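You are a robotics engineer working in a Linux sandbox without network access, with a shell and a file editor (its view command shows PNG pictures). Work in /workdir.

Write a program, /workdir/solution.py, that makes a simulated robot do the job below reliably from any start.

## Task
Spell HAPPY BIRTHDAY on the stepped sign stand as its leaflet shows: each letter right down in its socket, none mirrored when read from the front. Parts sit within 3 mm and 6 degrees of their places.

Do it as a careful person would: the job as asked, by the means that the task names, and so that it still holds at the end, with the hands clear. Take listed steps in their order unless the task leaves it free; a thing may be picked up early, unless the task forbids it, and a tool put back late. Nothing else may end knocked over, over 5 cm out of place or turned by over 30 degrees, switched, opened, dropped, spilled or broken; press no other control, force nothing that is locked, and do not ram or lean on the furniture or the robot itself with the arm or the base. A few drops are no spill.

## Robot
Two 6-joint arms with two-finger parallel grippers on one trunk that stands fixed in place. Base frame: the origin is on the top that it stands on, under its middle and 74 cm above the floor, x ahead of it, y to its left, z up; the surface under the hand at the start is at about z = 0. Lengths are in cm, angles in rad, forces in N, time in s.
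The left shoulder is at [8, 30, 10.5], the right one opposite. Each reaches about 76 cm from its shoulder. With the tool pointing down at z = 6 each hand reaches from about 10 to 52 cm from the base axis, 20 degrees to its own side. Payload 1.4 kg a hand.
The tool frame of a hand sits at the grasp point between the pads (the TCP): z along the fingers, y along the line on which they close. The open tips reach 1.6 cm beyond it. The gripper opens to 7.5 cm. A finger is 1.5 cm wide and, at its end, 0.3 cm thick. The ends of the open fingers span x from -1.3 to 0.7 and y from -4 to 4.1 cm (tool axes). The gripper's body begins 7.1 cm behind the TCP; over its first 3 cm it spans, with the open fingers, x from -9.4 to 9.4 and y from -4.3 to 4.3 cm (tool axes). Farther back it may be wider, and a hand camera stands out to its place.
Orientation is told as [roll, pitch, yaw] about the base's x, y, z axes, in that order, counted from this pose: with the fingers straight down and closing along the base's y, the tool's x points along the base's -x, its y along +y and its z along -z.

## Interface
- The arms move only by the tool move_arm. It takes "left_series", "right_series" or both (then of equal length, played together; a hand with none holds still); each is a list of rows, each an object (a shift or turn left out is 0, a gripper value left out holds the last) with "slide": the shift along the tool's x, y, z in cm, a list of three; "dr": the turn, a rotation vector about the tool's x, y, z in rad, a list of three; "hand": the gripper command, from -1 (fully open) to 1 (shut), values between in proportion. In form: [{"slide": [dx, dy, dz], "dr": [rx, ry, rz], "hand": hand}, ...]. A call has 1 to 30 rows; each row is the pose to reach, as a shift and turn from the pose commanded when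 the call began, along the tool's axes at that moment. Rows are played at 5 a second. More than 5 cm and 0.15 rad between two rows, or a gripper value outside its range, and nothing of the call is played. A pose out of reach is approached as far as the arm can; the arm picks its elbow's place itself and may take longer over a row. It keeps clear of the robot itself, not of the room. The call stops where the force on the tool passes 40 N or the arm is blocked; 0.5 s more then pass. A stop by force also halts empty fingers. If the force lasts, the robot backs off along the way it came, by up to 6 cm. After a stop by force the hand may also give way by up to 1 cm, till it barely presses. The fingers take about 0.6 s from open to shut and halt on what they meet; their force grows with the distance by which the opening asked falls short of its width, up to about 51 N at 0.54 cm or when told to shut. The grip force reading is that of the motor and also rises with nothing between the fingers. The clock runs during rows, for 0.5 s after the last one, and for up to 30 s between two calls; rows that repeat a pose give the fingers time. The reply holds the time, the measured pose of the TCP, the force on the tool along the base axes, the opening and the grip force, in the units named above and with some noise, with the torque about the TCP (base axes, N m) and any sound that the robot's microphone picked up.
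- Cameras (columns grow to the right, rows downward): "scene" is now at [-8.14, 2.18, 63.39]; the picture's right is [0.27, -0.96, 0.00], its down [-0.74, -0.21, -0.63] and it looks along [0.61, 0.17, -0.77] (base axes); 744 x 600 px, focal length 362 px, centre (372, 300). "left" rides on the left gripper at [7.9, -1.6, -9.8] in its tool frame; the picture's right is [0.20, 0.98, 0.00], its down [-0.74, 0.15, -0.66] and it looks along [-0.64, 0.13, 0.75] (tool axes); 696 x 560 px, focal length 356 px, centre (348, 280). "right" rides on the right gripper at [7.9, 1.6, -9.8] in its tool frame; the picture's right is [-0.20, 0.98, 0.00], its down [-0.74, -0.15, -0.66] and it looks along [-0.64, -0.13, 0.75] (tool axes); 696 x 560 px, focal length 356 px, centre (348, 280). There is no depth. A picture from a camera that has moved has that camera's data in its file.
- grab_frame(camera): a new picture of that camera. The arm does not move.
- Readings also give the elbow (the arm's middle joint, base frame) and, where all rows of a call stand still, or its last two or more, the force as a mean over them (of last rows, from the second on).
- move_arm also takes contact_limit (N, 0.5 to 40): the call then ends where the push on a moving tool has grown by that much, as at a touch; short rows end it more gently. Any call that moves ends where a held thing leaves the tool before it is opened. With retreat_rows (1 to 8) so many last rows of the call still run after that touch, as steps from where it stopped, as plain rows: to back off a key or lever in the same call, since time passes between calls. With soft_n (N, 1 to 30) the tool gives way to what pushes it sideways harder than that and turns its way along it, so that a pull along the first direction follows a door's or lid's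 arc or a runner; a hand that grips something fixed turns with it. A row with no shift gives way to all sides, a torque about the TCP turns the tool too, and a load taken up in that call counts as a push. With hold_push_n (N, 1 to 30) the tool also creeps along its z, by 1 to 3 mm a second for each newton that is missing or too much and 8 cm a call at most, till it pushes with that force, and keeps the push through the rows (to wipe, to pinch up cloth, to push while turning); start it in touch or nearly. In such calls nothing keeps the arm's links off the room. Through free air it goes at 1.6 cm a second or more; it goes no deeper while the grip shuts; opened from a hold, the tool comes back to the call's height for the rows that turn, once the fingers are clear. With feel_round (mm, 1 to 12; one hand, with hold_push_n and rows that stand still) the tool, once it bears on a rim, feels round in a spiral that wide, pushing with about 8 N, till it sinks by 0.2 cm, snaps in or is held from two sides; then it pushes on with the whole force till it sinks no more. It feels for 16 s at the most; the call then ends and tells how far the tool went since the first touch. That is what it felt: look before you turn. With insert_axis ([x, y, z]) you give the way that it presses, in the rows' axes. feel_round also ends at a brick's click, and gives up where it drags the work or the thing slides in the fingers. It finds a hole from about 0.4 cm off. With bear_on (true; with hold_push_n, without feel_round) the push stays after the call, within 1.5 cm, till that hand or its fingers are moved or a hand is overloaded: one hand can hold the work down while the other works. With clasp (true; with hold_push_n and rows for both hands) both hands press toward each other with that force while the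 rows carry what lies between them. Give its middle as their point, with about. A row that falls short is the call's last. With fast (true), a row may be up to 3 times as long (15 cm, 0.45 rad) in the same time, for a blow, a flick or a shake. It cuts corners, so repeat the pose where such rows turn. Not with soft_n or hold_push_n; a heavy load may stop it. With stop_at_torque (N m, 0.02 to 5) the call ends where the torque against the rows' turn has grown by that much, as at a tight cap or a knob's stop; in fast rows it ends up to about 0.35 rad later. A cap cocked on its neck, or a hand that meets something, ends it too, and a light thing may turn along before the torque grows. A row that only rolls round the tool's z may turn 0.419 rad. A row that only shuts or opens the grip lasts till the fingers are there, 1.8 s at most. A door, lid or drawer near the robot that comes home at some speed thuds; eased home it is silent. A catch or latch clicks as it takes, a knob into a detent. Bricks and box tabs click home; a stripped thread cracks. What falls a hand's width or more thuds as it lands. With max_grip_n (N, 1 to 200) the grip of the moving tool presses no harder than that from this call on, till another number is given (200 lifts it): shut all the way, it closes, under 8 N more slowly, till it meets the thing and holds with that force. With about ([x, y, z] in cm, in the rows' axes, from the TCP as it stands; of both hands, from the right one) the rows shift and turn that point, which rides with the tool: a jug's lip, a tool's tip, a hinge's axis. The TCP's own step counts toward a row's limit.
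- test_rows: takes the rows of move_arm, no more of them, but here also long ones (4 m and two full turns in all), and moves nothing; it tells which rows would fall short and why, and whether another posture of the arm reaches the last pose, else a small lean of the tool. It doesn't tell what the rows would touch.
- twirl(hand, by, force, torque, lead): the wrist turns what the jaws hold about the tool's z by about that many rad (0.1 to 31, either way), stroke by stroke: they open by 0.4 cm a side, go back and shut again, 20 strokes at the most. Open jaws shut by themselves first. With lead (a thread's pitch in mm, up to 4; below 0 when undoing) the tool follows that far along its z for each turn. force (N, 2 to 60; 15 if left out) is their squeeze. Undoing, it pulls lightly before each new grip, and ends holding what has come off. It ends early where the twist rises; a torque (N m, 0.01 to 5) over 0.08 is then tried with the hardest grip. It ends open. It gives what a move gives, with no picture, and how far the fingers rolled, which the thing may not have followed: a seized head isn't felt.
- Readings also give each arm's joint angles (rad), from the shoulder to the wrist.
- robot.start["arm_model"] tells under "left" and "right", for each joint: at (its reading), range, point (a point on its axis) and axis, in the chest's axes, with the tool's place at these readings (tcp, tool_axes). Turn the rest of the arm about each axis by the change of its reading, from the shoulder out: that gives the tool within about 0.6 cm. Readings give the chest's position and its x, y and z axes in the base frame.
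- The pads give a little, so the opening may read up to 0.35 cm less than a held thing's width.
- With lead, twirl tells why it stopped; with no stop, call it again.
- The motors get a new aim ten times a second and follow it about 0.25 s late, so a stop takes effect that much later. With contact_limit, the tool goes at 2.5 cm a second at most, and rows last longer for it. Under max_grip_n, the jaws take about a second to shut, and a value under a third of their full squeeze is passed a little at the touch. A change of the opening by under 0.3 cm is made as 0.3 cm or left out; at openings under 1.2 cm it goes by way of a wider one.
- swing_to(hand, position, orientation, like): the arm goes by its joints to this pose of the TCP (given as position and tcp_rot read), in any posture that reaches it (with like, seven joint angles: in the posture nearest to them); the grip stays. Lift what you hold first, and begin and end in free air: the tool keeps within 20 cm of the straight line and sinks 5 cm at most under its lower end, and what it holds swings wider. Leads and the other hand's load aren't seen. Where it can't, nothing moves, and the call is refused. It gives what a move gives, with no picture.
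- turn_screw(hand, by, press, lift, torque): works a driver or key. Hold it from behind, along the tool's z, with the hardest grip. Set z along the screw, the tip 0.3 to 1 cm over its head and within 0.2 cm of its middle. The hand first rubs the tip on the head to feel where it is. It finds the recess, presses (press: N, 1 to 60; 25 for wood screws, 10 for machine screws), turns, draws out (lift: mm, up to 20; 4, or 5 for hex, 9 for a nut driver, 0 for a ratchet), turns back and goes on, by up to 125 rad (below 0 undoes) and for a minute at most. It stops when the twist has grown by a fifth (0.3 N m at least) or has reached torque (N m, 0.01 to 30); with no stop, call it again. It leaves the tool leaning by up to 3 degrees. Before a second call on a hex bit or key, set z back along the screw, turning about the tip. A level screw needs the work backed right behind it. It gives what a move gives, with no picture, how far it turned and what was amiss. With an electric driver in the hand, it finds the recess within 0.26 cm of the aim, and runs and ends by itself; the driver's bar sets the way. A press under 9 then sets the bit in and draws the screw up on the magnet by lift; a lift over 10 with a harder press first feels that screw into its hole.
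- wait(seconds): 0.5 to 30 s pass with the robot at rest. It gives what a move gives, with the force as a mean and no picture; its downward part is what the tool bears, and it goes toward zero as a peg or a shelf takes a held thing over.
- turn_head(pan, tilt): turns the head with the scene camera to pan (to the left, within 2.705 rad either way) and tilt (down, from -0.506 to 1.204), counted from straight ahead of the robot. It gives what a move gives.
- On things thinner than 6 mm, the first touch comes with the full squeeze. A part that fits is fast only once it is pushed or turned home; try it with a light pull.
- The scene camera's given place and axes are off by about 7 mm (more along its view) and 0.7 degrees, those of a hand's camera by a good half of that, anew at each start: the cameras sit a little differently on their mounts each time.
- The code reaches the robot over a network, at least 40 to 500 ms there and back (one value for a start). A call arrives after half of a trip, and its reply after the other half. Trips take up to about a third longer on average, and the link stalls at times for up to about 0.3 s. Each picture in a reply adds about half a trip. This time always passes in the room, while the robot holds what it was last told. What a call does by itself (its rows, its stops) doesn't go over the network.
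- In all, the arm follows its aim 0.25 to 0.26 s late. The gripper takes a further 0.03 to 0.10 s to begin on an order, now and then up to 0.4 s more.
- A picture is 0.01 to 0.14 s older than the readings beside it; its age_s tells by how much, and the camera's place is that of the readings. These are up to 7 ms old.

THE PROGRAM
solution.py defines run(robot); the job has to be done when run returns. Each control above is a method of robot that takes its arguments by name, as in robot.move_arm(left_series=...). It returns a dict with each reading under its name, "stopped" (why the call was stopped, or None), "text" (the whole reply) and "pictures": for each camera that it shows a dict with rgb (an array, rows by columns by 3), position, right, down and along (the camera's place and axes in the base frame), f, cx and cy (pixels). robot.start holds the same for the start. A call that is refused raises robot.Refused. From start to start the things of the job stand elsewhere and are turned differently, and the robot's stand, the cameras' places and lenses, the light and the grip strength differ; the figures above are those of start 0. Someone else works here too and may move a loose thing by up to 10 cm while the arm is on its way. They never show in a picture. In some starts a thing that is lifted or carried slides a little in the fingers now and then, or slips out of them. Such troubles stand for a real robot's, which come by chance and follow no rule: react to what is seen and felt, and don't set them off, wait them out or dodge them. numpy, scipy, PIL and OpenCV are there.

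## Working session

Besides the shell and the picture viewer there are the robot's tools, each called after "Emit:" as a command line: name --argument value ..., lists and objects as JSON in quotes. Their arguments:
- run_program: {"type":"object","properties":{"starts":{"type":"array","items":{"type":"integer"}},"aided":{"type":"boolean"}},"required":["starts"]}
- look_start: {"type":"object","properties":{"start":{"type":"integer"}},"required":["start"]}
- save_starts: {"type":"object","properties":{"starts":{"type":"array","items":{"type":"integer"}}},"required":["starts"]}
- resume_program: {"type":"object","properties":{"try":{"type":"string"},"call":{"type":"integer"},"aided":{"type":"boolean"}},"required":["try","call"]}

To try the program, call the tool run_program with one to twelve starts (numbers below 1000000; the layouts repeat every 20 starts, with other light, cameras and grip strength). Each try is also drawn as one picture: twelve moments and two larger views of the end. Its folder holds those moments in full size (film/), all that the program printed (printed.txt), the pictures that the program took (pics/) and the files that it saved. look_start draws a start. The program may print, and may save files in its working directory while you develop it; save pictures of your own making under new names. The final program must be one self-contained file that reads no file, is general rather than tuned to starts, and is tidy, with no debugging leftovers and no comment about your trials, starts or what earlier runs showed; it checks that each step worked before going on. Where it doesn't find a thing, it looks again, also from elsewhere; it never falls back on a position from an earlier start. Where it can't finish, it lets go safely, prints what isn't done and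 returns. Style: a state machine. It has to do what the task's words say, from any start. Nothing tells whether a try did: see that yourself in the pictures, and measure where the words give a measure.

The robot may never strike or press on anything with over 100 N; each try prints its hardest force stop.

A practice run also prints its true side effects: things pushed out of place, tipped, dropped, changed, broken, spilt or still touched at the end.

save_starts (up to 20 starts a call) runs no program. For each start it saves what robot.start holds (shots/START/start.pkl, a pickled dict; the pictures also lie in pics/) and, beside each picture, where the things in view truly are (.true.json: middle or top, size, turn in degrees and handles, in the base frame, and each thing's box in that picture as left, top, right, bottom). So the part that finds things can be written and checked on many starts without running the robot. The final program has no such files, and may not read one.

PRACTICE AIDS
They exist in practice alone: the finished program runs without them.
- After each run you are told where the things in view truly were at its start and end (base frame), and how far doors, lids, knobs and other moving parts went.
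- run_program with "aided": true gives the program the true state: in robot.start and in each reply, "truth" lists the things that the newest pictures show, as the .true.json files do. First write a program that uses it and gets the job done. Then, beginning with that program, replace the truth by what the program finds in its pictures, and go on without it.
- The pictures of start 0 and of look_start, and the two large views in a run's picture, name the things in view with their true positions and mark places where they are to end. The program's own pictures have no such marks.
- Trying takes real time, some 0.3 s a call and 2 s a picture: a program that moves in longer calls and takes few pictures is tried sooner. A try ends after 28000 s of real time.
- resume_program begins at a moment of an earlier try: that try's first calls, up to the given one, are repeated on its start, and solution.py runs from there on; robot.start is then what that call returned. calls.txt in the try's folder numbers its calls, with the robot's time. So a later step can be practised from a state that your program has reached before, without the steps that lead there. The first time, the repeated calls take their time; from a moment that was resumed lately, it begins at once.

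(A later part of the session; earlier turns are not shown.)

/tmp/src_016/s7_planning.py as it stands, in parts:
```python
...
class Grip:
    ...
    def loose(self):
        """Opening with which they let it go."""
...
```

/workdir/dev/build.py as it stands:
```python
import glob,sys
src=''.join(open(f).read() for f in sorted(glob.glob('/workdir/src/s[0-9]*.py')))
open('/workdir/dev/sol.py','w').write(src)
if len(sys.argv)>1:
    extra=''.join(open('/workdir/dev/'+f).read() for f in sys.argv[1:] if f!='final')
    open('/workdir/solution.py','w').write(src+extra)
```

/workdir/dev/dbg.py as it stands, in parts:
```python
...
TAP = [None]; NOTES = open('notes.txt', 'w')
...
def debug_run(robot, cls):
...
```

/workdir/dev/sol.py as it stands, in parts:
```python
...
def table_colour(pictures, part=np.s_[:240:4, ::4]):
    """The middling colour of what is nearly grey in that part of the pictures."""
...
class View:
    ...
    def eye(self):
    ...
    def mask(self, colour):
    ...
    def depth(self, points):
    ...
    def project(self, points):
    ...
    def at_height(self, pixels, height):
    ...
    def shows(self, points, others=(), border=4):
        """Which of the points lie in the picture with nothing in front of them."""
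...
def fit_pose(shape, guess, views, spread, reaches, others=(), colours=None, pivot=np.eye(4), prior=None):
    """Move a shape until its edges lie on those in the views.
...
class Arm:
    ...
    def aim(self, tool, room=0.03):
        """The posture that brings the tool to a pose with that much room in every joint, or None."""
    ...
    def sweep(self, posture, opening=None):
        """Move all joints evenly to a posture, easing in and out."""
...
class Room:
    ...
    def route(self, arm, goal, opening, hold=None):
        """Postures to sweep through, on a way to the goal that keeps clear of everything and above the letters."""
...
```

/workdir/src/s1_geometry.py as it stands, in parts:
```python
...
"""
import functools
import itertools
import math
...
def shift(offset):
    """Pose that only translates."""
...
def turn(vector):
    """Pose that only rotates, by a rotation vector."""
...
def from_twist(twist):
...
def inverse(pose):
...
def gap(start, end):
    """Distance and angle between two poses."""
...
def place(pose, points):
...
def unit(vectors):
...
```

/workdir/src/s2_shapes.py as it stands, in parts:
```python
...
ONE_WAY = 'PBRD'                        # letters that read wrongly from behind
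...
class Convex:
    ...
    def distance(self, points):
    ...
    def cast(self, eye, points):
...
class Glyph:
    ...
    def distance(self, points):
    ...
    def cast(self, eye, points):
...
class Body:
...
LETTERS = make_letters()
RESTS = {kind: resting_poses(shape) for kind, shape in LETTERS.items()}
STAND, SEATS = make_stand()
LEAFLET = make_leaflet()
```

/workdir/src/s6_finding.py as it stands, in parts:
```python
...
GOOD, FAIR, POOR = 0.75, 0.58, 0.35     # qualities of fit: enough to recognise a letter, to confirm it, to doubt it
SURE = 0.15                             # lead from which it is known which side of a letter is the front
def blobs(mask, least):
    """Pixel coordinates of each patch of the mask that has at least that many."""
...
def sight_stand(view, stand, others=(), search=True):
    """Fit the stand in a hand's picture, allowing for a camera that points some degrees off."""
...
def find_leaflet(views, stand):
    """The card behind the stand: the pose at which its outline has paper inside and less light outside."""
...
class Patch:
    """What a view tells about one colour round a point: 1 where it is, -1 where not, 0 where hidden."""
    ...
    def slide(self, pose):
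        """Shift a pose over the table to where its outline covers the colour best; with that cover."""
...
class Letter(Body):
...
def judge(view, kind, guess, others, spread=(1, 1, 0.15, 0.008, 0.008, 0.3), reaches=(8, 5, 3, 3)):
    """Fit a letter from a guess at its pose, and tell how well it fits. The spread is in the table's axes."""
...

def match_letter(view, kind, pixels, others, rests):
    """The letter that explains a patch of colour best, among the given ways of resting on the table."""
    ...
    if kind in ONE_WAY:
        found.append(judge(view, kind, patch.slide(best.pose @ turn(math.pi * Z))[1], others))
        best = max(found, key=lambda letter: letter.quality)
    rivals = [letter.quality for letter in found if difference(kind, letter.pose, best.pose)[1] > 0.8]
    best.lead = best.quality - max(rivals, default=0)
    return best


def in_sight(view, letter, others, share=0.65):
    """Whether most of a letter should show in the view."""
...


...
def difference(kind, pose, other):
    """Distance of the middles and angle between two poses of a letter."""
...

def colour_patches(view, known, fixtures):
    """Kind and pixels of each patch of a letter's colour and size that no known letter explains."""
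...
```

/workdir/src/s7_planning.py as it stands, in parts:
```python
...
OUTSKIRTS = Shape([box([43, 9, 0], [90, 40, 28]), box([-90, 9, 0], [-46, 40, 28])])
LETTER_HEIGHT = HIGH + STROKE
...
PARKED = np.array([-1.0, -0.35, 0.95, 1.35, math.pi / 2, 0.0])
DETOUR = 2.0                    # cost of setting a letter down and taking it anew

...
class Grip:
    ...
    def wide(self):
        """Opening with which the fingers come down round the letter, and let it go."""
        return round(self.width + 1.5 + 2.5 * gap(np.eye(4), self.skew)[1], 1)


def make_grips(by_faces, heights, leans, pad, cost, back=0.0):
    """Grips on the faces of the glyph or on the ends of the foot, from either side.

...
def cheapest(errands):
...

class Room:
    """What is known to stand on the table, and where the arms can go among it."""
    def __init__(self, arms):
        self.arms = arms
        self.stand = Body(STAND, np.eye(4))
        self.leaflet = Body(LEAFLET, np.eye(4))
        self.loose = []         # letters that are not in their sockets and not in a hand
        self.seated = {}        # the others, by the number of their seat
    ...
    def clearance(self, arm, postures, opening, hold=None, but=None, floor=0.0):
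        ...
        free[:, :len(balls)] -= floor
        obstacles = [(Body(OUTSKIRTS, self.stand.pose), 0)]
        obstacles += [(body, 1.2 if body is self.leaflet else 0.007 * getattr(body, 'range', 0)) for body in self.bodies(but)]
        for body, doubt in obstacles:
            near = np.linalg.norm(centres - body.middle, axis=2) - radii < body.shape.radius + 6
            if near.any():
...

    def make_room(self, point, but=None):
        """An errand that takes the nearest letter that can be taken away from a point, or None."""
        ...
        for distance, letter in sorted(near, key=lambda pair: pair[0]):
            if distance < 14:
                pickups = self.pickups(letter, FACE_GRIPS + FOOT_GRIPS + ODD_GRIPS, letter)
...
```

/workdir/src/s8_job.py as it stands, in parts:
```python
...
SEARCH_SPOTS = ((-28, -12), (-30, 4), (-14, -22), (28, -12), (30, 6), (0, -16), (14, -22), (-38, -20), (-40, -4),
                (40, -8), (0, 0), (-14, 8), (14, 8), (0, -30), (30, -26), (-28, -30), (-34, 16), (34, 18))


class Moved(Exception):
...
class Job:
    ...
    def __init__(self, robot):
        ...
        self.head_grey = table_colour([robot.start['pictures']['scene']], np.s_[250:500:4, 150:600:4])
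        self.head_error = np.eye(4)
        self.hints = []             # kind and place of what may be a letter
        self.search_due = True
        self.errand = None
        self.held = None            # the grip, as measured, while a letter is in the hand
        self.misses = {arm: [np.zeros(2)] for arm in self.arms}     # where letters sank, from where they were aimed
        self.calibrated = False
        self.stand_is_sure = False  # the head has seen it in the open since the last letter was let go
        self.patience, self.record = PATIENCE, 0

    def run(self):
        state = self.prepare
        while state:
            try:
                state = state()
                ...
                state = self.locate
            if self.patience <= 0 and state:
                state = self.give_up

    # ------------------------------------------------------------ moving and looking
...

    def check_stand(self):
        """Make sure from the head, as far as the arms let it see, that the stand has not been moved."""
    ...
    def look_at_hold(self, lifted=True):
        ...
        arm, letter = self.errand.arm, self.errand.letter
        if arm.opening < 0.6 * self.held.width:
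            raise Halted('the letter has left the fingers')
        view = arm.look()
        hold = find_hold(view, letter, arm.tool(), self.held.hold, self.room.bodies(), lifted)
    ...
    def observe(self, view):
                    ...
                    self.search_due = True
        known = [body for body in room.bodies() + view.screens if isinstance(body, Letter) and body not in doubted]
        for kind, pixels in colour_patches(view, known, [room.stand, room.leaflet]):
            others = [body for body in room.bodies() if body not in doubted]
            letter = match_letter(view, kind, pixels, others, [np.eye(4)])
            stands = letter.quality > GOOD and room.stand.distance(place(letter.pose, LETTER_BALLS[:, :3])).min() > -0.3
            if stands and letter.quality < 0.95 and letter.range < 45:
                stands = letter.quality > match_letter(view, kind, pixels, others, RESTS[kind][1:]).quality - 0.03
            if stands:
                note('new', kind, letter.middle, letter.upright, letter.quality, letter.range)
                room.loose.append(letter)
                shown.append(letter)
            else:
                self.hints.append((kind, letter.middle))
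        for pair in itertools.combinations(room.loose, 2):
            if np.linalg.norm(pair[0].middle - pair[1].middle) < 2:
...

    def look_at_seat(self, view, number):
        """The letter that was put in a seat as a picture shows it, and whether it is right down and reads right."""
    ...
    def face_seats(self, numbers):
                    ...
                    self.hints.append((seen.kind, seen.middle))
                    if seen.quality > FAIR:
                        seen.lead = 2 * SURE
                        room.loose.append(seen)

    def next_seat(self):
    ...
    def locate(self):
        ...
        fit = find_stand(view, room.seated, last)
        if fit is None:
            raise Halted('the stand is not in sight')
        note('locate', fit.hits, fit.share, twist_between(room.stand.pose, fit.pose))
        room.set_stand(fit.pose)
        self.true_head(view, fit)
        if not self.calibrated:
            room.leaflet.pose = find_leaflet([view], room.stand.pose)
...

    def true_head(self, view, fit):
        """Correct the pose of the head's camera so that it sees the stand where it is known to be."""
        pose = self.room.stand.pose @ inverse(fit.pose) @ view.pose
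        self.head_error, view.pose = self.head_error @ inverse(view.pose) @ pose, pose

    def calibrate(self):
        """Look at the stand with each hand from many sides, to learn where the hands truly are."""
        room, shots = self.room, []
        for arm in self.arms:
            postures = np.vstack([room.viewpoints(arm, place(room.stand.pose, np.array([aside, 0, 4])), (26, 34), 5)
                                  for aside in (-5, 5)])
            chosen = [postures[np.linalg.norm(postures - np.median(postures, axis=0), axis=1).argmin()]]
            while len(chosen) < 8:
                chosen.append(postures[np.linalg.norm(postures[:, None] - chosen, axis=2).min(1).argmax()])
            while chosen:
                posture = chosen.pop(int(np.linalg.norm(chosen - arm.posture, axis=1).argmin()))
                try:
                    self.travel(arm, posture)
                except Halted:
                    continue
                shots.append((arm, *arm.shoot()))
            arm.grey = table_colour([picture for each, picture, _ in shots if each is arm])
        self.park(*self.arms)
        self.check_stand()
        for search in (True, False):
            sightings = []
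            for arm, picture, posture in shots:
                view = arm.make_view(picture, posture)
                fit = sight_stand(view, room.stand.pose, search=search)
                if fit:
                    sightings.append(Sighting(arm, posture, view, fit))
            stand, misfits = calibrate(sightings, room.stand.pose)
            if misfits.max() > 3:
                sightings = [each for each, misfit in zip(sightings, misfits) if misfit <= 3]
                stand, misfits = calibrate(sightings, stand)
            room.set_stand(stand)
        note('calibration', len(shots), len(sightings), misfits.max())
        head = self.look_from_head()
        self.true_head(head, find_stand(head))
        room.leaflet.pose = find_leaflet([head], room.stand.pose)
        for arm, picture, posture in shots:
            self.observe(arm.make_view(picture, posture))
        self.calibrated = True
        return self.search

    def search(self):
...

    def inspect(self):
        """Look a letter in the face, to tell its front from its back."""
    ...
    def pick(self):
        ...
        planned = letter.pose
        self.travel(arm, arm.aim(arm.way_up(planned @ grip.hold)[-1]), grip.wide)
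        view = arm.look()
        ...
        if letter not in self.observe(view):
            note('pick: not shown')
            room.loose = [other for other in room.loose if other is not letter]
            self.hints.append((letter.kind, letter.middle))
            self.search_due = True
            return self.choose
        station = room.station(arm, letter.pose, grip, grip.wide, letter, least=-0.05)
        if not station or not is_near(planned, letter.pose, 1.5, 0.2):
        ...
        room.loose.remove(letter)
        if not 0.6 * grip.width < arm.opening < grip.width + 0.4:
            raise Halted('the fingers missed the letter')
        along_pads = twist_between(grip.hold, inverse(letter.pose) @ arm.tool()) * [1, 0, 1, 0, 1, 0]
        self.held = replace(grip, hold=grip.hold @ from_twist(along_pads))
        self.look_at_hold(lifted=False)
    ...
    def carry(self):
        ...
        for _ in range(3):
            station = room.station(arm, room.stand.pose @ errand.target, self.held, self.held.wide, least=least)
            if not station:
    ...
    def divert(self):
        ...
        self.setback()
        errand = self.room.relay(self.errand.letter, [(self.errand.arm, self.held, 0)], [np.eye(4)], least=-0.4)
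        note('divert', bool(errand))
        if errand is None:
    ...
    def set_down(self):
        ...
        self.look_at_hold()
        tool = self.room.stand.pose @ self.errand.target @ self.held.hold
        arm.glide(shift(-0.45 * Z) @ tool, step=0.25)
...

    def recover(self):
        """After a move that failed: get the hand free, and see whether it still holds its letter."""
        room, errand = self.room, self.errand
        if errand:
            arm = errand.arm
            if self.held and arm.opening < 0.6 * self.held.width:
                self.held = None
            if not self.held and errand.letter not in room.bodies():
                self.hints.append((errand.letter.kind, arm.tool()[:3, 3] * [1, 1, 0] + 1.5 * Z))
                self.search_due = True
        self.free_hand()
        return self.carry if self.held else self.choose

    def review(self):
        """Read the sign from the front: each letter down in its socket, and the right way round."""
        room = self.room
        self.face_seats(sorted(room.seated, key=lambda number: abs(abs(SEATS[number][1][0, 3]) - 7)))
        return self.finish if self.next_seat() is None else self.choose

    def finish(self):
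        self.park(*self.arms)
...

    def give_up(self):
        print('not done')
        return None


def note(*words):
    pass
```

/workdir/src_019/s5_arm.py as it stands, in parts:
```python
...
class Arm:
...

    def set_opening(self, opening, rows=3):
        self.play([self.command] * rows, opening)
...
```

```bash
cd /workdir; python - <<'EOF'
import re
p='src/s8_job.py'; s=open(p).read()
def rep(a,b,n=1):
    global s
    assert s.count(a)>=1,a
    assert n==0 or s.count(a)==n,(a,s.count(a))
    s=s.replace(a,b)
rep('''                (40, -8), (0, 0), (-14, 8), (14, 8), (0, -30), (30, -26), (-28, -30), (-34, 16), (34, 18))
''','''                (40, -8), (0, 0), (-14, 8), (14, 8), (0, -30), (30, -26), (-28, -30), (-34, 16), (34, 18))
HEAD_TURNS = tuple((pan, tilt) for tilt in (0.9, 0.7) for pan in (0.0, 0.5, -0.5))
''')
rep('''        self.head_error = np.eye(4)
''','''        self.head_error, self.head_turns = np.eye(4), itertools.cycle(HEAD_TURNS)
''')
rep('''        self.patience, self.record = PATIENCE, 0

    def run(self):
        state = self.prepare
''','''        self.patience, self.record = PATIENCE, 0
        self.given_up = False

    def run(self):
        state, ways_out = self.prepare, iter((self.give_up, self.abandon, self.report))
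''')
rep('''            if self.patience <= 0 and state:
                state = self.give_up
''','''            if self.patience <= 0 and state:
                state, self.patience = next(ways_out), PATIENCE / 2
''')
rep('''        if arm.opening < 0.6 * self.held.width:
            raise Halted('the letter has left the fingers')
''','''        if not self.held.matches(arm.opening):
            raise Halted('the letter has left the fingers')
''')
# observe
rep('''        known = [body for body in room.bodies() + view.screens if isinstance(body, Letter) and body not in doubted]
        for kind, pixels in colour_patches(view, known, [room.stand, room.leaflet]):
            others = [body for body in room.bodies() if body not in doubted]
            letter = match_letter(view, kind, pixels, others, [np.eye(4)])
            stands = letter.quality > GOOD and room.stand.distance(place(letter.pose, LETTER_BALLS[:, :3])).min() > -0.3
            if stands and letter.quality < 0.95 and letter.range < 45:
                stands = letter.quality > match_letter(view, kind, pixels, others, RESTS[kind][1:]).quality - 0.03
            if stands:
                note('new', kind, letter.middle, letter.upright, letter.quality, letter.range)
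                room.loose.append(letter)
                shown.append(letter)
            else:
                self.hints.append((kind, letter.middle))
''','''        for kind, pixels, point in colour_patches(view, [body for body in room.bodies() if body not in doubted]):
            letter = match_upright(view, kind, pixels, [body for body in room.bodies() if body not in doubted]) if point[2] < 2.6 else None
            if letter and room.stand.distance(place(letter.pose, LETTER_BALLS[:, :3])).min() > -0.3:
                note('new', kind, letter.middle, letter.upright, letter.quality, letter.range)
                room.loose.append(letter)
                shown.append(letter)
            else:
                self.hints.append((kind, point))
''')
rep('''    def look_at_seat(self, view, number):''','''    def examine(self, kind, point):
        """Look at a patch of colour from several sides, until it is known as a letter, however it lies, or as none."""
        room, views, patches = self.room, [], []
        missing = room.missing().count(kind)
        for _ in range(4):
            view = self.look_at(point, (22, 28), lambda way: 3 * max((way @ unit(each.eye - point) for each in views), default=0))
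            if view is None:
                break
            self.observe(view)
            near = [(np.linalg.norm(there - point), pixels, there) for each, pixels, there in colour_patches(view, room.bodies())
                    if each == kind and np.linalg.norm(there - point) < 7]
            if room.missing().count(kind) < missing or not (near or patches):
                break
            views.append(view)
            if near:
                _, pixels, point = min(near, key=lambda each: each[0])
                patches.append((view, pixels))
            if len(patches) >= 3 or len(patches) == 2 and len(views) == 4:
                letter = match_fallen(patches, kind, room.bodies())
                note('examine', kind, len(views), len(patches), letter.middle, letter.quality, letter.lead, letter.pose[2, :3])
                if letter.quality > GOOD:
                    room.loose.append(letter)
                    break

    def look_at_seat(self, view, number):''')
rep('''                    if seen.quality > FAIR:
                        seen.lead = 2 * SURE
                        room.loose.append(seen)
''','''                    self.search_due = True
                    if seen.quality > GOOD:
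                        seen.lead = 2 * SURE
                        room.loose.append(seen)
''')
# locate
rep('''        if fit is None:
            raise Halted('the stand is not in sight')
''','''        if fit is None:
            return self.turn_head
''')
rep('''        self.true_head(view, fit)
        if not self.calibrated:''','''        self.true_head(view, fit.pose)
        if not self.calibrated:''')
rep('''    def true_head(self, view, fit):
        """Correct the pose of the head's camera so that it sees the stand where it is known to be."""
        pose = self.room.stand.pose @ inverse(fit.pose) @ view.pose
        self.head_error, view.pose = self.head_error @ inverse(view.pose) @ pose, pose

''','''    def turn_head(self):
        """Look for the stand in another direction."""
        pan, tilt = next(self.head_turns)
        self.robot.turn_head(pan=pan, tilt=tilt)
        return self.locate

''')
rep('''    def check_stand(self):''','''    def true_head(self, view, seen):
        """Correct the pose of the head's camera, which shows the stand there, so that it shows it where it is."""
        pose = self.room.stand.pose @ inverse(seen) @ view.pose
        self.head_error, view.pose = self.head_error @ inverse(view.pose) @ pose, pose

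    def check_stand(self):''')
a=s.index('    def calibrate(self):'); b=s.index('    def inspect(self):')
s=s[:a]+'''    def calibrate(self):
        """Look at the stand with each hand from many sides, to learn where the hands truly are."""
        room, rough, shots = self.room, self.room.stand.pose, []
        for arm in self.arms:
            chosen = spread_out(np.vstack([room.viewpoints(arm, place(rough, np.array([aside, 0, 4])), (26, 34), 5)
                                           for aside in (-5, 5)]), 8)
            while chosen:
                posture = chosen.pop(int(np.linalg.norm(chosen - arm.posture, axis=1).argmin()))
                with contextlib.suppress(Halted):
                    self.travel(arm, posture)
                    shots.append((arm, *arm.shoot()))
            arm.grey = table_colour([picture for each, picture, _ in shots if each is arm] or [self.robot.start['pictures'][arm.side]])
        self.park(*self.arms)
        self.check_stand()
        for search in (True, False):
            views = [(arm, posture, arm.make_view(picture, posture)) for arm, picture, posture in shots]
            sightings = [Sighting(*each, fit) for each in views if (fit := sight_stand(each[2], room.stand.pose, search=search))]
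            if len(sightings) < 5:
                raise Halted('the hands do not see the stand')
            stand, misfits = calibrate(sightings, room.stand.pose)
            if misfits.max() > 3 > np.median(misfits):
                stand, misfits = calibrate([each for each, misfit in zip(sightings, misfits) if misfit <= 3], stand)
            room.set_stand(stand)
        note('calibration', len(shots), len(sightings), misfits.max())
        head = self.look_from_head()
        self.true_head(head, rough)
        room.leaflet.pose = find_leaflet([head], room.stand.pose)
        for arm, picture, posture in shots:
            self.observe(arm.make_view(picture, posture))
        self.calibrated = True
        return self.search

    def search(self):
        """Look for the letters that are not accounted for: from the head, at likely places, then all round."""
        room, tried = self.room, []
        if room.missing():
            self.park(*self.arms)
            self.observe(self.look_from_head())
        spots = [place(room.stand.pose, np.array([x, y, 2.5])) for x, y in SEARCH_SPOTS]
        room.wary = True
        while room.missing() and spots:
            self.hints = [(kind, point) for kind, point in self.hints if kind in room.missing()
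                          and all(kind != other or np.linalg.norm(point - there) > 4 for other, there in tried)]
            if self.hints:
                tried.append(self.hints.pop())
                self.examine(*tried[-1])
            else:
                side = unit(room.random.normal(size=3) * [1, 1, 0])
                if view := self.look_at(spots.pop(0), (34,), lambda way: -0.3 * way @ side):
                    self.observe(view)
        note('search', room.missing(), len(room.loose), len(tried), len(SEARCH_SPOTS) - len(spots))
        self.hints, self.search_due, room.wary = [], False, False
        return self.choose

    def choose(self):
        """Plan for the next letter in the leaflet's order."""
        room, number = self.room, self.next_seat()
        self.errand = None
        self.patience -= 1
        if self.given_up:
            return self.finish
        if number is None:
            return self.review
        if number > self.record:
            self.patience, self.record = PATIENCE, number
            room.failures.clear()
        letters = [letter for letter in room.loose if letter.kind == SEATS[number][0]]
        if self.search_due or not letters:
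            self.patience -= 0 if self.search_due else 10
            self.search_due = True
            return self.search
        self.errand = (cheapest(room.plan(letter, number) for letter in letters)
                       or room.make_room(room.seat(number)[:3, 3], reach=7)
                       or cheapest(room.make_room(letter.middle, but=letter) for letter in letters))
        if self.errand is None:
            note('no way', number, [letter.pose for letter in letters])
            self.patience -= 5
            self.hints += [(letter.kind, letter.middle) for letter in letters]
            room.loose = [letter for letter in room.loose if letter not in letters]
            self.search_due = True
            return self.choose
        letter = self.errand.letter
        note('errand', number, letter.kind, self.errand.arm.side, (FACE_GRIPS + FOOT_GRIPS + ODD_GRIPS).index(self.errand.grip), self.errand.seat, self.errand.cost, letter.lead)
        return self.inspect if letter.kind in ONE_WAY and letter.lead < SURE else self.pick

'''+s[b:]
rep("arm.way_up(planned @ grip.hold)[-1]","arm.way_up(planned @ grip.skew @ grip.hold)[-1]")
rep('''            note('pick: not shown')
''','''            note('pick: not shown')
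            self.patience -= 1
''')
rep("room.station(arm, letter.pose, grip, grip.wide, letter, least=-0.05)","room.station(arm, letter.pose @ grip.skew, grip, letter, least=-0.05)")
rep("        if not 0.6 * grip.width < arm.opening < grip.width + 0.4:","        if not grip.matches(arm.opening):")
rep("inverse(letter.pose) @ arm.tool()) * [1, 0, 1, 0, 1, 0]","inverse(letter.pose @ grip.skew) @ arm.tool()) * [1, 0, 1, 0, 1, 0]")
rep("replace(grip, hold=grip.hold @ from_twist(along_pads))","replace(grip, hold=grip.hold @ from_twist(along_pads), skew=np.eye(4))")
rep("room.station(arm, room.stand.pose @ errand.target, self.held, self.held.wide, least=least)","room.station(arm, room.stand.pose @ errand.target @ errand.tilt, self.held, least=least)",2)
rep('''        errand = self.room.relay(self.errand.letter, [(self.errand.arm, self.held, 0)], [np.eye(4)], least=-0.4)
''','''        letter, pickups = self.errand.letter, [(self.errand.arm, self.held, 0)]
        errand = self.room.relay(letter, pickups, least=-0.4) or self.room.relay(letter, pickups, lying=True, least=-0.4)
''')
rep("tool = self.room.stand.pose @ self.errand.target @ self.held.hold","tool = self.room.stand.pose @ self.errand.target @ self.errand.tilt @ self.held.hold")
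a=s.index('    def recover(self):'); b=s.index('    def review(self):')
s=s[:a]+'''    def recover(self):
        """After a move that failed: get the hand free, and see whether it still holds its letter."""
        room, errand = self.room, self.errand
        if errand:
            arm = errand.arm
            arm.read(self.robot.wait(seconds=0.5))
            if self.held and not self.held.matches(arm.opening):
                self.held = None
            if not self.held and errand.letter not in room.bodies():
                self.hints.append((errand.letter.kind, arm.tool()[:3, 3] * [1, 1, 0] + 1.5 * Z))
                self.search_due = True
        self.free_hand()
        if self.held:
            return self.divert if self.given_up else self.carry
        return self.choose if self.calibrated or self.given_up else self.locate

'''+s[b:]
a=s.index('    def finish(self):'); b=s.index('def note(')
s=s[:a]+'''    def give_up(self):
        """Take no more letters, and set down the one that is in the hand."""
        self.given_up = True
        return self.recover

    def abandon(self):
        """Lower a letter for which no spot was found until it touches, and let it go there."""
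        if self.held:
            arm = self.errand.arm
            arm.feel_down(place(arm.tool() @ inverse(self.held.hold), LETTER_BALLS[:, :3])[:, 2].min() + 0.5)
            arm.set_opening(self.held.wide, 4)
            self.held = None
            arm.rise()
        return self.finish

    def finish(self):
        self.park(*self.arms)
        return self.report

    def report(self):
        empty = [f'{kind} (place {number + 1})' for number, (kind, _) in enumerate(SEATS) if number not in self.room.seated]
        if empty:
            print('Not done. Not in their sockets:', ', '.join(empty))
        else:
            print('HAPPY BIRTHDAY stands on the sign' + (', but could not be read over.' if self.given_up else '.'))
        return None


'''+s[b:]
open(p,'w').write(s)

p='src/s7_planning.py'; s=open(p).read()
rep('''        return round(self.width + 1.5 + 2.5 * gap(np.eye(4), self.skew)[1], 1)
''','''        return round(self.width + 1.5 + 2.5 * gap(np.eye(4), self.skew)[1], 1)

    def matches(self, opening):
        return 0.6 * self.width < opening < self.width + 0.4
''')
rep('''        self.stand = Body(STAND, np.eye(4))
        self.leaflet = Body(LEAFLET, np.eye(4))
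''','''        self.stand = Body(STAND, FAR_AWAY)
        self.leaflet = Body(LEAFLET, FAR_AWAY)
        self.wary = False       # whether to keep clear of letters that may be on the stand unseen
''')
rep('''DETOUR = 2.0 ''','''FAR_AWAY = shift(300 * X)       # for things that have not been found yet
DETOUR = 2.0 ''')
rep('''        obstacles = [(Body(OUTSKIRTS, self.stand.pose), 0)]
''','''        obstacles = [(Body(OUTSKIRTS, self.stand.pose), 0)]
        if self.wary:
            obstacles.append((Body(STAND, shift((LETTER_HEIGHT - 2) * Z) @ self.stand.pose), 0))
''')
rep('''    def make_room(self, point, but=None):''','''    def make_room(self, point, reach=14, but=None):''')
rep("if distance < 14:","if distance < reach:")
rep('''class Room:''','''def spread_out(postures, count):
    """So many of the postures: a middling one, and then those that differ most."""
    chosen = []
    while len(chosen) < min(count, len(postures)):
        apart = cdist(postures, chosen).min(1) if chosen else -np.linalg.norm(postures - np.median(postures, axis=0), axis=1)
        chosen.append(postures[apart.argmax()])
    return chosen


class Room:''')
open(p,'w').write(s)

p='src/s5_arm.py'; s=open(p).read()
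rep('''    def set_opening(self, opening, rows=3):''','''    def feel_down(self, depth):
        """Go down by that much, or until the hand meets something."""
        tool = self.tool()
        way = [self.ease(shift(-drop * Z) @ tool, 0.5) for drop in np.linspace(0, depth, 8)]
        with contextlib.suppress(Halted):
            self.glide(*(pose for pose in way if pose is not None), step=0.5, contact_limit=10)

    def set_opening(self, opening, rows=3):''')
open(p,'w').write(s)
p='src/s1_geometry.py'; s=open(p).read()
rep('import functools\n','import contextlib\nimport functools\n')
open(p,'w').write(s)

p='src/s6_finding.py'; s=open(p).read()
rep('''def in_sight(view, letter''','''def match_upright(view, kind, pixels, others):
    """The letter that stands on the table at a patch of colour, or None."""
    letter = match_letter(view, kind, pixels, others, RESTS[kind][:1])
    if GOOD < letter.quality < 0.95 and letter.range < 45:
        if letter.quality < match_letter(view, kind, pixels, others, RESTS[kind][1:]).quality - 0.03:
            return None
    return letter if letter.quality > GOOD else None


def match_fallen(patches, kind, others):
    """The letter, in any pose, that best explains a patch of colour in each of several views."""
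    shape, views = LETTERS[kind], [view for view, _ in patches]
    rays = unit(np.array([view.rays(pixels.mean(0)) for view, pixels in patches]))
    across = np.eye(3) - rays[:, :, None] * rays[:, None]
    point = np.linalg.solve(across.sum(0) + 1e-6 * np.eye(3), np.einsum('nij,nj->i', across, [view.eye for view in views]))
    windows, middle = [Patch(view, kind, point, 5, others) for view in views], shift(3.1 * Z)

    def fit_from(guess):
        fit = fit_pose(shape, guess, views, np.repeat([1, 0.3], 3), (12, 8, 5, 3, 3), others, pivot=middle)
        overlap = np.mean([window.overlap(fit.pose)[0] for window in windows])
        return Letter(shape, fit.pose, kind, overlap * (0.7 + 0.3 * fit.share), range=float(np.linalg.norm(point - views[0].eye)))

    guesses = [shift(point) @ turn(vector) @ inverse(middle) for vector in Rotation.random(1500, 0).as_rotvec()]
    guesses.sort(key=lambda pose: -sum(window.slide(pose)[0] for window in windows))
    found = [fit_from(guess) for guess in guesses[:16]]
    found.append(fit_from(max(found, key=lambda letter: letter.quality).pose @ turn(math.pi * Z)))
    return with_lead(found)


def in_sight(view, letter''')
rep('''        found.append(judge(view, kind, patch.slide(best.pose @ turn(math.pi * Z))[1], others))
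        best = max(found, key=lambda letter: letter.quality)
    rivals = [letter.quality for letter in found if difference(kind, letter.pose, best.pose)[1] > 0.8]
    best.lead = best.quality - max(rivals, default=0)
    return best
''','''        found.append(judge(view, kind, patch.slide(best.pose @ turn(math.pi * Z))[1], others))
    return with_lead(found)
''')
rep('''def match_letter(view''','''def with_lead(found):
    """The best of several fits of a letter, with its lead over those that are turned otherwise."""
    best = max(found, key=lambda letter: letter.quality)
    rivals = [letter.quality for letter in found if difference(best.kind, letter.pose, best.pose)[1] > 0.8]
    best.lead = best.quality - max(rivals, default=0)
    return best


def match_letter(view''')
a=s.index('def colour_patches')
s=s[:a]+'''def colour_patches(view, bodies):
    """Kind, pixels and place of each patch of a letter's colour and size that none of the bodies explains."""
    taken = np.zeros(view.hue.shape, np.uint8)
    for letter in bodies + view.screens:
        if isinstance(letter, Letter) and view.depth(letter.middle) > 4:
            for piece in view.project(place(letter.pose, letter.shape.solids[0].pieces)).astype(np.int32):
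                cv2.fillConvexPoly(taken, cv2.convexHull(piece), 1)
    free = 1 - cv2.dilate(taken, np.ones((5, 5)))
    stand, leaflet = (next(body for body in bodies if body.shape is shape) for shape in (STAND, LEAFLET))
    for kind in LETTERS:
        for pixels in blobs(view.mask(kind) & free, 40):
            point = view.at_height(pixels.mean(0), 2.5)
            if not view.shows(point[None], [stand])[0] and (part := stand.cast(view.eye, point[None])[0]) < 1:
                point = view.eye + part * (point - view.eye) - 1.5 * unit(point - view.eye)
            area = len(pixels) * (view.depth(point) / view.focal) ** 2
            if not (2.0 < area < 45 and np.linalg.norm(point - view.eye) < 85 and view.shows(point[None], [leaflet])[0]):
                continue
            glow = np.median((view.saturation + 0.25 * view.value)[pixels[:, 1], pixels[:, 0]])
            if kind not in 'ID' or (kind == 'I') == (glow > 0.95):
                yield kind, pixels, point
'''
open(p,'w').write(s)
EOF
cd dev; python build.py dbg.py main.py; python -c "import sol; import sys; print(sys.version)"; cat lg.py t31.py t40.py
```

```text
3.13.15 (main, Aug  5 2026, 12:25:43) [GCC 15.3.0]
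import pickle,glob,types,sys
from sol import *
import sol
from off import draw,crop,tpose
np.set_printoptions(precision=3,suppress=True,linewidth=200)
ST0=pickle.load(open('../shots/0/start.pkl','rb'))
def loadlog(run):
    L=pickle.load(open(glob.glob('../runs/%s/log.pkl'%run)[0],'rb')); return L
def viewof(l):
    a=Arm(types.SimpleNamespace(start=ST0),l['side']); a.set_errors(l['errors']); a.grey=l['grey']; a.opening=l['opening']
    pic=dict(l['pic']); pic['rgb']=cv2.imdecode(pic['rgb'],1)
    a.posture=l['posture']; v=a.make_view(pic,l['posture']); return a,v
def wire(im,view,body,col=(255,255,0),k=3):
    for s in body.shape.solids:
        if hasattr(s,'corners'):
            p=view.project(place(body.pose,s.corners)); h=cv2.convexHull(((p+0.5)*k).astype(np.int32)); cv2.polylines(im,[h],True,col,1,cv2.LINE_AA)
def resid(l,v,S,pose,held,roi=(140,0,490,300),k=4,reach=5):
    im=cv2.imdecode(l['pic']['rgb'],1)[:,:,::-1]; x0,y0,x1,y1=roi
    c=cv2.resize(im[y0:y1,x0:x1],None,fx=k,fy=k,interpolation=cv2.INTER_CUBIC)
    P,uv,n,_=v.find_edges(Body(S,pose),held,reach,None); e=v.edge_errors(pose,np.eye(4),P,uv,n)[0]
    for q,ee,nn in zip(v.project(place(pose,P)),e,n):
        p=((q+0.5)-[x0,y0])*k-0.5; cv2.circle(c,tuple((p*16).astype(int)),20,(0,0,255),-1,cv2.LINE_AA,4); cv2.line(c,tuple((p*16).astype(int)),tuple(((p-ee*nn*20)*16).astype(int)),(255,0,0),1,cv2.LINE_AA,4)
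    return c
from t27 import *
def restore(L,l):
    arms=[Arm(types.SimpleNamespace(start=ST0),h) for h in SIDES]; room=Room(arms)
    for a in arms:
        a.posture=a.command=PARKED; m=[x for x in L if x['side']==a.side and x['n']<=l['n']][-1]
        a.set_errors(l['errors'] if l['side']==a.side else m['errors'])
    room.stand.pose=l['stand']; room.leaflet.pose=l['leaflet']; room.loose=[Letter(LETTERS[k],p,k,1,1,25) for k,p in l['loose']]
    room.seated={n:Letter(LETTERS[SEATS[n][0]],room.seat(n),SEATS[n][0],1,1,20) for n in l['seated']}
    return arms,room
if __name__=='__main__':
  for run in ('017_start109','017_start106'):
    L=loadlog(run); l=L[-1]; arms,room=restore(L,l); arm=arms[l['side']=='right']; kind=l['errand'][0]
    letter=Letter(LETTERS[kind],np.eye(4),kind); g=Grip(l['hold'],1.276,0)
    print(twist_between(l['errand'][2],l['hold']))
    S=list(room.spots(letter,[np.eye(4)],600)); print(len(S))
    print([len(arm.way_up(room.stand.pose@s@g.hold)) for s in S][:60])
    print(room.relay(letter,[(arm,g,0)],[np.eye(4)],least=-0.4))
    print(arm.aim(room.stand.pose@l['errand'][3]@g.hold,-1),len(arm.way_up(room.stand.pose@l['errand'][3]@g.hold)))
  L=loadlog('017_start108'); l=L[-1]; arms,room=restore(L,l)
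  for x in room.loose:
    if x.kind=='P': print(x.pose[:3,3],len(room.deliveries(x,3)),len(room.pickups(x,FACE_GRIPS+FOOT_GRIPS)))
  print(inverse(room.stand.pose)@room.leaflet.pose, [(x.kind,x.pose[:2,3]) for x in room.loose])
from t31 import *
from t13 import setup
import time
ALL=FACE_GRIPS+FOOT_GRIPS+ODD_GRIPS
def chain_plan(room,letter,n,steps=5):
    out=[]
    for k in range(steps):
        e=room.plan(letter,n) or room.make_room(letter.middle,letter)
        if not e: out.append('!!!'); return out,False
        e.letter.pose=room.stand.pose@e.target
        out.append('%s%s%s%d:%.1f'%('' if e.letter is letter else 'clear'+e.letter.kind,'~' if e.seat is None else '',e.arm.side[0],ALL.index(e.grip),e.cost)+('' if e.letter.upright else 'L')+('t' if e.tilt[2,2]<.999 else ''))
        if e.seat is not None: return out,True
    return out,False
if __name__=='__main__':
  print(len(FACE_GRIPS),len(FOOT_GRIPS),len(ODD_GRIPS))
  for run,kinds in (('019_start201','D'),('019_start204','A')):
    L=loadlog(run); l=L[-1]; arms,room=restore(L,l)
    for x in room.loose:
        if x.kind in kinds: t0=time.time(); print(run,x.kind,chain_plan(room,x,len(room.seated)),time.time()-t0)
  for s in range(20):
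    arms,room=setup(s); out=[]; t0=time.time()
    for n,(kind,seat) in enumerate(SEATS):
        c=[l for l in room.loose if l.kind==kind]
        if c:
            e=cheapest(room.plan(l,n) for l in c); letter=e.letter if e else c[0]
            o,ok=chain_plan(room,letter,n); room.loose.remove(letter)
            if len(o)>1 or not ok or float(o[0].split(':')[1])>3: out.append(kind+'('+' '.join(o)+')')
        else: out.append(kind+'?')
        room.seated[n]=Letter(LETTERS[kind],room.seat(n),kind,1,1,20)
    print(s,' '.join(out),round(time.time()-t0),flush=True)
```

Emit:
run_program --starts '[201,204,211,213]'

```text
start 201: the program ran to its end; ended at 961 s after 551 calls; force stops 0; side effects: none; picture: runs/021_start201/film.png
truly, at the start (base frame, cm): birthday sign stand middle [39.1, 15.8, 3.4], turned -92.0 degrees; capital h sign letter middle [13.4, 12.4, 2.5], turned -125.0 degrees; capital p sign letter middle [39.2, -5.2, 2.5], turned -147.0 degrees; capital p sign letter middle [45.6, 40.2, 2.5], turned -63.0 degrees; capital y sign letter middle [21.9, 19.8, 2.5], turned -129.0 degrees; capital b sign letter middle [31.4, -5.9, 2.5], turned -100.0 degrees; capital i sign letter middle [34.7, 38.1, 2.5], turned 118.0 degrees; capital r sign letter middle [27.7, 17.9, 2.5], turned -91.0 degrees; capital t sign letter middle [19.1, 12.2, 2.5], turned -150.0 degrees; capital h sign letter middle [35.3, -17.1, 2.5], turned -83.0 degrees; capital d sign letter middle [14.8, 27.1, 2.5], turned 77.0 degrees; capital a sign letter middle [27.1, -13.9, 2.5], turned 134.0 degrees; capital y sign letter middle [46.5, 47.1, 2.5], turned 31.0 degrees; screen panel middle [42.0, -27.0, 2.0], turned -90.0 degrees; eraser bar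 middle [33.0, -27.0, 2.8], turned 0.0 degrees; parts rest middle [35.0, -27.0, 1.0], turned -90.0 degrees
truly, at the end (base frame, cm): birthday sign stand middle [39.1, 15.8, 3.4], turned -92.0 degrees; capital h sign letter middle [42.7, 23.7, 8.5], turned -92.0 degrees; capital a sign letter middle [42.5, 19.7, 8.5], turned -92.0 degrees; capital p sign letter middle [42.2, 11.7, 8.5], turned -92.0 degrees; capital p sign letter middle [42.4, 15.7, 8.5], turned -92.0 degrees; capital y sign letter middle [36.0, 1.9, 3.9], turned -92.0 degrees; capital b sign letter middle [37.1, 29.9, 3.9], turned -92.0 degrees; capital i sign letter middle [37.0, 25.9, 3.9], turned 88.0 degrees; capital r sign letter middle [36.8, 22.0, 3.9], turned -92.0 degrees; capital t sign letter middle [36.6, 17.9, 3.9], turned -93.0 degrees; capital h sign letter middle [36.5, 14.0, 3.9], turned -92.0 degrees; capital d sign letter middle [36.3, 9.9, 3.9], turned -92.0 degrees; capital a sign letter middle [36.2, 5.9, 3.9], turned -92.0 degrees; capital y sign letter middle [42.1, 7.7, 8.5], turned -92.0 degrees
HAPPY BIRTHDAY stands on the sign.
calls 551 pictures 91 cpu 65

start 204: the program ran to its end; ended at 954 s after 553 calls; force stops 0; side effects: none; picture: runs/021_start204/film.png
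truly, at the start (base frame, cm): birthday sign stand middle [35.7, 12.4, 3.4], turned -86.0 degrees; capital h sign letter middle [14.3, -0.2, 2.5], turned -85.0 degrees; capital a sign letter middle [17.0, 33.1, 2.5], turned 101.0 degrees; capital p sign letter middle [40.4, -7.9, 2.5], turned 171.0 degrees; capital p sign letter middle [44.0, 37.3, 2.5], turned -79.0 degrees; capital y sign letter middle [12.8, 11.2, 2.5], turned 47.0 degrees; capital b sign letter middle [32.9, -12.9, 2.5], turned -116.0 degrees; capital i sign letter middle [29.2, 32.7, 2.5], turned 109.0 degrees; capital r sign letter middle [25.5, 21.6, 2.5], turned -4.0 degrees; capital t sign letter middle [24.8, 2.5, 2.5], turned -137.0 degrees; capital h sign letter middle [18.7, -7.3, 2.5], turned -45.0 degrees; capital d sign letter middle [16.4, 23.8, 2.5], turned 78.0 degrees; capital a sign letter middle [11.6, -13.6, 2.5], turned -158.0 degrees; capital y sign letter middle [33.0, 41.1, 2.5], turned -79.0 degrees; screen panel middle [37.0, -32.0, 2.0], turned -90.0 degrees; parts rest middle [30.0, -32.0, 1.0], turned -90.0 degrees
truly, at the end (base frame, cm): birthday sign stand middle [35.7, 12.4, 3.4], turned -86.0 degrees; capital h sign letter middle [33.3, 10.3, 3.9], turned -86.0 degrees; capital a sign letter middle [33.8, 2.3, 3.9], turned 94.0 degrees; capital p sign letter middle [39.2, 8.6, 8.5], turned -86.0 degrees; capital p sign letter middle [39.0, 12.6, 8.5], turned -86.0 degrees; capital y sign letter middle [34.1, -1.7, 3.9], turned 94.0 degrees; capital b sign letter middle [32.3, 26.2, 3.9], turned -86.0 degrees; capital i sign letter middle [32.6, 22.2, 3.9], turned 94.0 degrees; capital r sign letter middle [32.8, 18.3, 3.9], turned -86.0 degrees; capital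 t sign letter middle [33.1, 14.2, 3.9], turned 94.0 degrees; capital h sign letter middle [38.4, 20.6, 8.5], turned -86.0 degrees; capital d sign letter middle [33.5, 6.3, 3.9], turned -87.0 degrees; capital a sign letter middle [38.7, 16.6, 8.5], turned -86.0 degrees; capital y sign letter middle [39.4, 4.6, 8.5], turned 94.0 degrees; drawing board case middle [25.7, -54.0, 1.0], turned -90.0 degrees
HAPPY BIRTHDAY stands on the sign.
calls 553 pictures 97 cpu 64

start 211: the program ran to its end; ended at 1063 s after 542 calls; force stops 0; side effects: none; picture: runs/021_start211/film.png
truly, at the start (base frame, cm): birthday sign stand middle [36.9, -0.3, 3.4], turned -91.0 degrees; capital h sign letter middle [20.2, -15.1, 2.5], turned -110.0 degrees; capital a sign letter middle [32.3, 33.7, 2.5], turned 61.0 degrees; capital p sign letter middle [44.3, -20.2, 2.5], turned -179.0 degrees; capital p sign letter middle [54.2, 17.7, 2.5], turned -67.0 degrees; capital y sign letter middle [22.3, 7.2, 2.5], turned -18.0 degrees; capital b sign letter middle [30.2, -20.3, 2.5], turned -94.0 degrees; capital i sign letter middle [19.3, 17.2, 2.5], turned 151.0 degrees; capital r sign letter middle [26.7, -7.8, 2.5], turned -137.0 degrees; capital t sign letter middle [18.7, -0.3, 2.5], turned -148.0 degrees; capital h sign letter middle [36.8, -25.4, 2.5], turned 97.0 degrees; capital d sign letter middle [36.8, 26.6, 2.5], turned 75.0 degrees; capital a sign letter middle [14.9, -12.8, 2.5], turned -102.0 degrees; capital y sign letter middle [45.4, 36.4, 2.5], turned -178.0 degrees; screen panel middle [42.0, -42.0, 2.0], turned -90.0 degrees; parts rest middle [35.0, -42.0, 1.0], turned -90.0 degrees
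truly, at the end (base frame, cm): birthday sign stand middle [36.9, -0.3, 3.4], turned -91.0 degrees; capital h sign letter middle [40.4, 7.6, 8.5], turned -91.0 degrees; capital a sign letter middle [34.2, -10.3, 3.9], turned -91.0 degrees; capital p sign letter middle [40.3, -0.4, 8.5], turned -91.0 degrees; capital p sign letter middle [40.1, -4.4, 8.5], turned -91.0 degrees; capital y sign letter middle [40.0, -8.4, 8.5], turned -92.0 degrees; capital b sign letter middle [34.7, 13.7, 3.9], turned -91.0 degrees; capital i sign letter middle [34.6, 9.7, 3.9], turned 89.0 degrees; capital r sign letter middle [34.5, 5.7, 3.9], turned -92.0 degrees; capital t sign letter middle [34.5, 1.7, 3.9], turned -92.0 degrees; capital h sign letter middle [34.4, -2.3, 3.9], turned 89.0 degrees; capital d sign letter middle [34.3, -6.3, 3.9], turned -91.0 degrees; capital a sign letter middle [40.3, 3.6, 8.5], turned -92.0 degrees; capital y sign letter middle [34.1, -14.3, 3.9], turned 89.0 degrees; drawing stylus middle [25.9, -42.0, 2.1], turned -90.0 degrees
HAPPY BIRTHDAY stands on the sign.
calls 542 pictures 91 cpu 66

start 213: the program ran to its end; ended at 1194 s after 631 calls; force stops 0; side effects: none; picture: runs/021_start213/film.png
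truly, at the start (base frame, cm): birthday sign stand middle [45.4, 4.0, 3.4], turned -94.0 degrees; capital h sign letter middle [35.2, -1.8, 2.5], turned -80.0 degrees; capital a sign letter middle [32.5, 38.3, 2.5], turned 78.0 degrees; capital p sign letter middle [55.8, -18.4, 2.5], turned -154.0 degrees; capital p sign letter middle [34.3, 23.9, 2.5], turned -129.0 degrees; capital y sign letter middle [31.9, 18.9, 2.5], turned 6.0 degrees; capital b sign letter middle [42.6, -17.3, 2.5], turned -174.0 degrees; capital i sign letter middle [39.4, 32.1, 2.5], turned 122.0 degrees; capital r sign letter middle [32.3, 8.8, 2.5], turned -49.0 degrees; capital t sign letter middle [26.1, 1.6, 2.5], turned 142.0 degrees; capital h sign letter middle [45.4, -26.4, 2.5], turned -117.0 degrees; capital d sign letter middle [32.9, 29.4, 2.5], turned -46.0 degrees; capital a sign letter middle [24.8, -8.4, 2.5], turned -178.0 degrees; capital y sign letter middle [38.1, 41.2, 2.5], turned -96.0 degrees; eraser bar middle [38.0, -37.0, 2.8], turned 0.0 degrees; parts rest middle [40.0, -37.0, 1.0], turned -90.0 degrees
truly, at the end (base frame, cm): birthday sign stand middle [45.4, 4.0, 3.4], turned -94.0 degrees; capital h sign letter middle [49.3, 11.7, 8.5], turned -94.0 degrees; capital a sign letter middle [42.2, -5.8, 3.9], turned -94.0 degrees; capital p sign letter middle [48.4, -0.2, 8.5], turned -94.0 degrees; capital p sign letter middle [48.7, 3.8, 8.5], turned -94.0 degrees; capital y sign letter middle [48.2, -4.2, 8.5], turned 85.0 degrees; capital b sign letter middle [43.9, 18.1, 3.9], turned -94.0 degrees; capital i sign letter middle [43.6, 14.1, 3.9], turned -94.0 degrees; capital r sign letter middle [43.3, 10.2, 3.9], turned -94.0 degrees; capital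 t sign letter middle [43.0, 6.2, 3.9], turned 86.0 degrees; capital h sign letter middle [42.8, 2.2, 3.9], turned -94.0 degrees; capital d sign letter middle [42.5, -1.8, 3.9], turned -94.0 degrees; capital a sign letter middle [49.0, 7.8, 8.5], turned 86.0 degrees; capital y sign letter middle [42.0, -9.8, 3.9], turned 87.0 degrees
HAPPY BIRTHDAY stands on the sign.
calls 631 pictures 104 cpu 69
```

```bash
cd /workdir; grep -hE "trouble|STOP|halted|moved in|MOVED|FAILED|gone|not shown|changed|divert|search|calibration|examine|no way" runs/021_start*/notes.txt | cut -c1-200; grep -h errand runs/021_start201/notes.txt | tail -6
cat > dev/drop.py <<'EOF'

class DropJob(Job):
    todo = None
    def carry(self):
        room, errand = self.room, self.errand
        if self.todo is None:
            self.todo = {0, 1, 2, 4, 5, 7}; self.rng = np.random.default_rng(int(abs(room.stand.pose[0, 3]) * 1000))
        n = self.next_seat()
        if n in self.todo and errand.seat is not None:
            self.todo.remove(n); arm = errand.arm
            station = room.station(arm, room.stand.pose @ errand.target, self.held, least=-0.1)
            self.park(*(o for o in self.arms if o is not arm))
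            way = [arm.command] + room.route(arm, arm.aim(station.gate), arm.opening, self.held.hold)
            f = self.rng.uniform(*DROPF) * (len(way) - 1); i = min(int(f), len(way) - 2)
            for via in way[1:i + 1]: arm.sweep(via)
            arm.sweep(way[i] + (f - i) * (way[i + 1] - way[i]))
            note('DROP', errand.letter.kind, f, arm.tool()[:3, 3])
            arm.set_opening(3.5); arm.set_opening(0, 5)
            raise Halted('dropped')
        return super().carry()
    def choose(self):
        t = TAP[0].truth
        if t and self.errand is None or True:
            pass
        if self.next_seat() == 9: return self.finish
        return super().choose()

DROPF = (0.0, 0.9)
def run(robot):
    debug_run(robot, DropJob)
EOF
cd dev; python build.py dbg.py drop.py
```

```text
[65] calibration 16 16 1.418
[66] search [] 13 0 0
[115]   hold 46 68 110 [-0.081 -0.017 -0.555 -0.003  0.006 -0.003] MOVED
[249]   hold 45 78 113 [ 0.119 -0.012 -0.447 -0.004 -0.033  0.001] MOVED
[489]   hold 54 74 111 [ 0.171 -0.029 -0.002 -0.005 -0.04  -0.002] MOVED
[62] calibration 16 16 1.183
[63] search [] 13 0 0
[64] calibration 16 16 0.813
[65] search [] 13 0 0
[209]   hold 26 52 107 [ 0.014 -0.003 -0.336 -0.002  0.008  0.   ] MOVED
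[62] calibration 16 16 1.53
[63] search [] 13 0 0
[362]   hold 45 59 87 [ 0.163  0.011 -0.045  0.002 -0.034  0.001] MOVED
[525]   hold 34 66 115 [-0.03  -0.028 -0.248 -0.004  0.003 -0.   ] MOVED
[334] errand 8 T left 17 8 1.189 0.931
[375] errand 9 H right 5 9 1.679 0.522
[411] errand 10 D right 158 None 6.573 0.455
[434] errand 10 D left 17 10 1.353 0.455
[468] errand 11 A right 13 11 1.111 0.928
[502] errand 12 Y right 11 12 0.148 0.951
```

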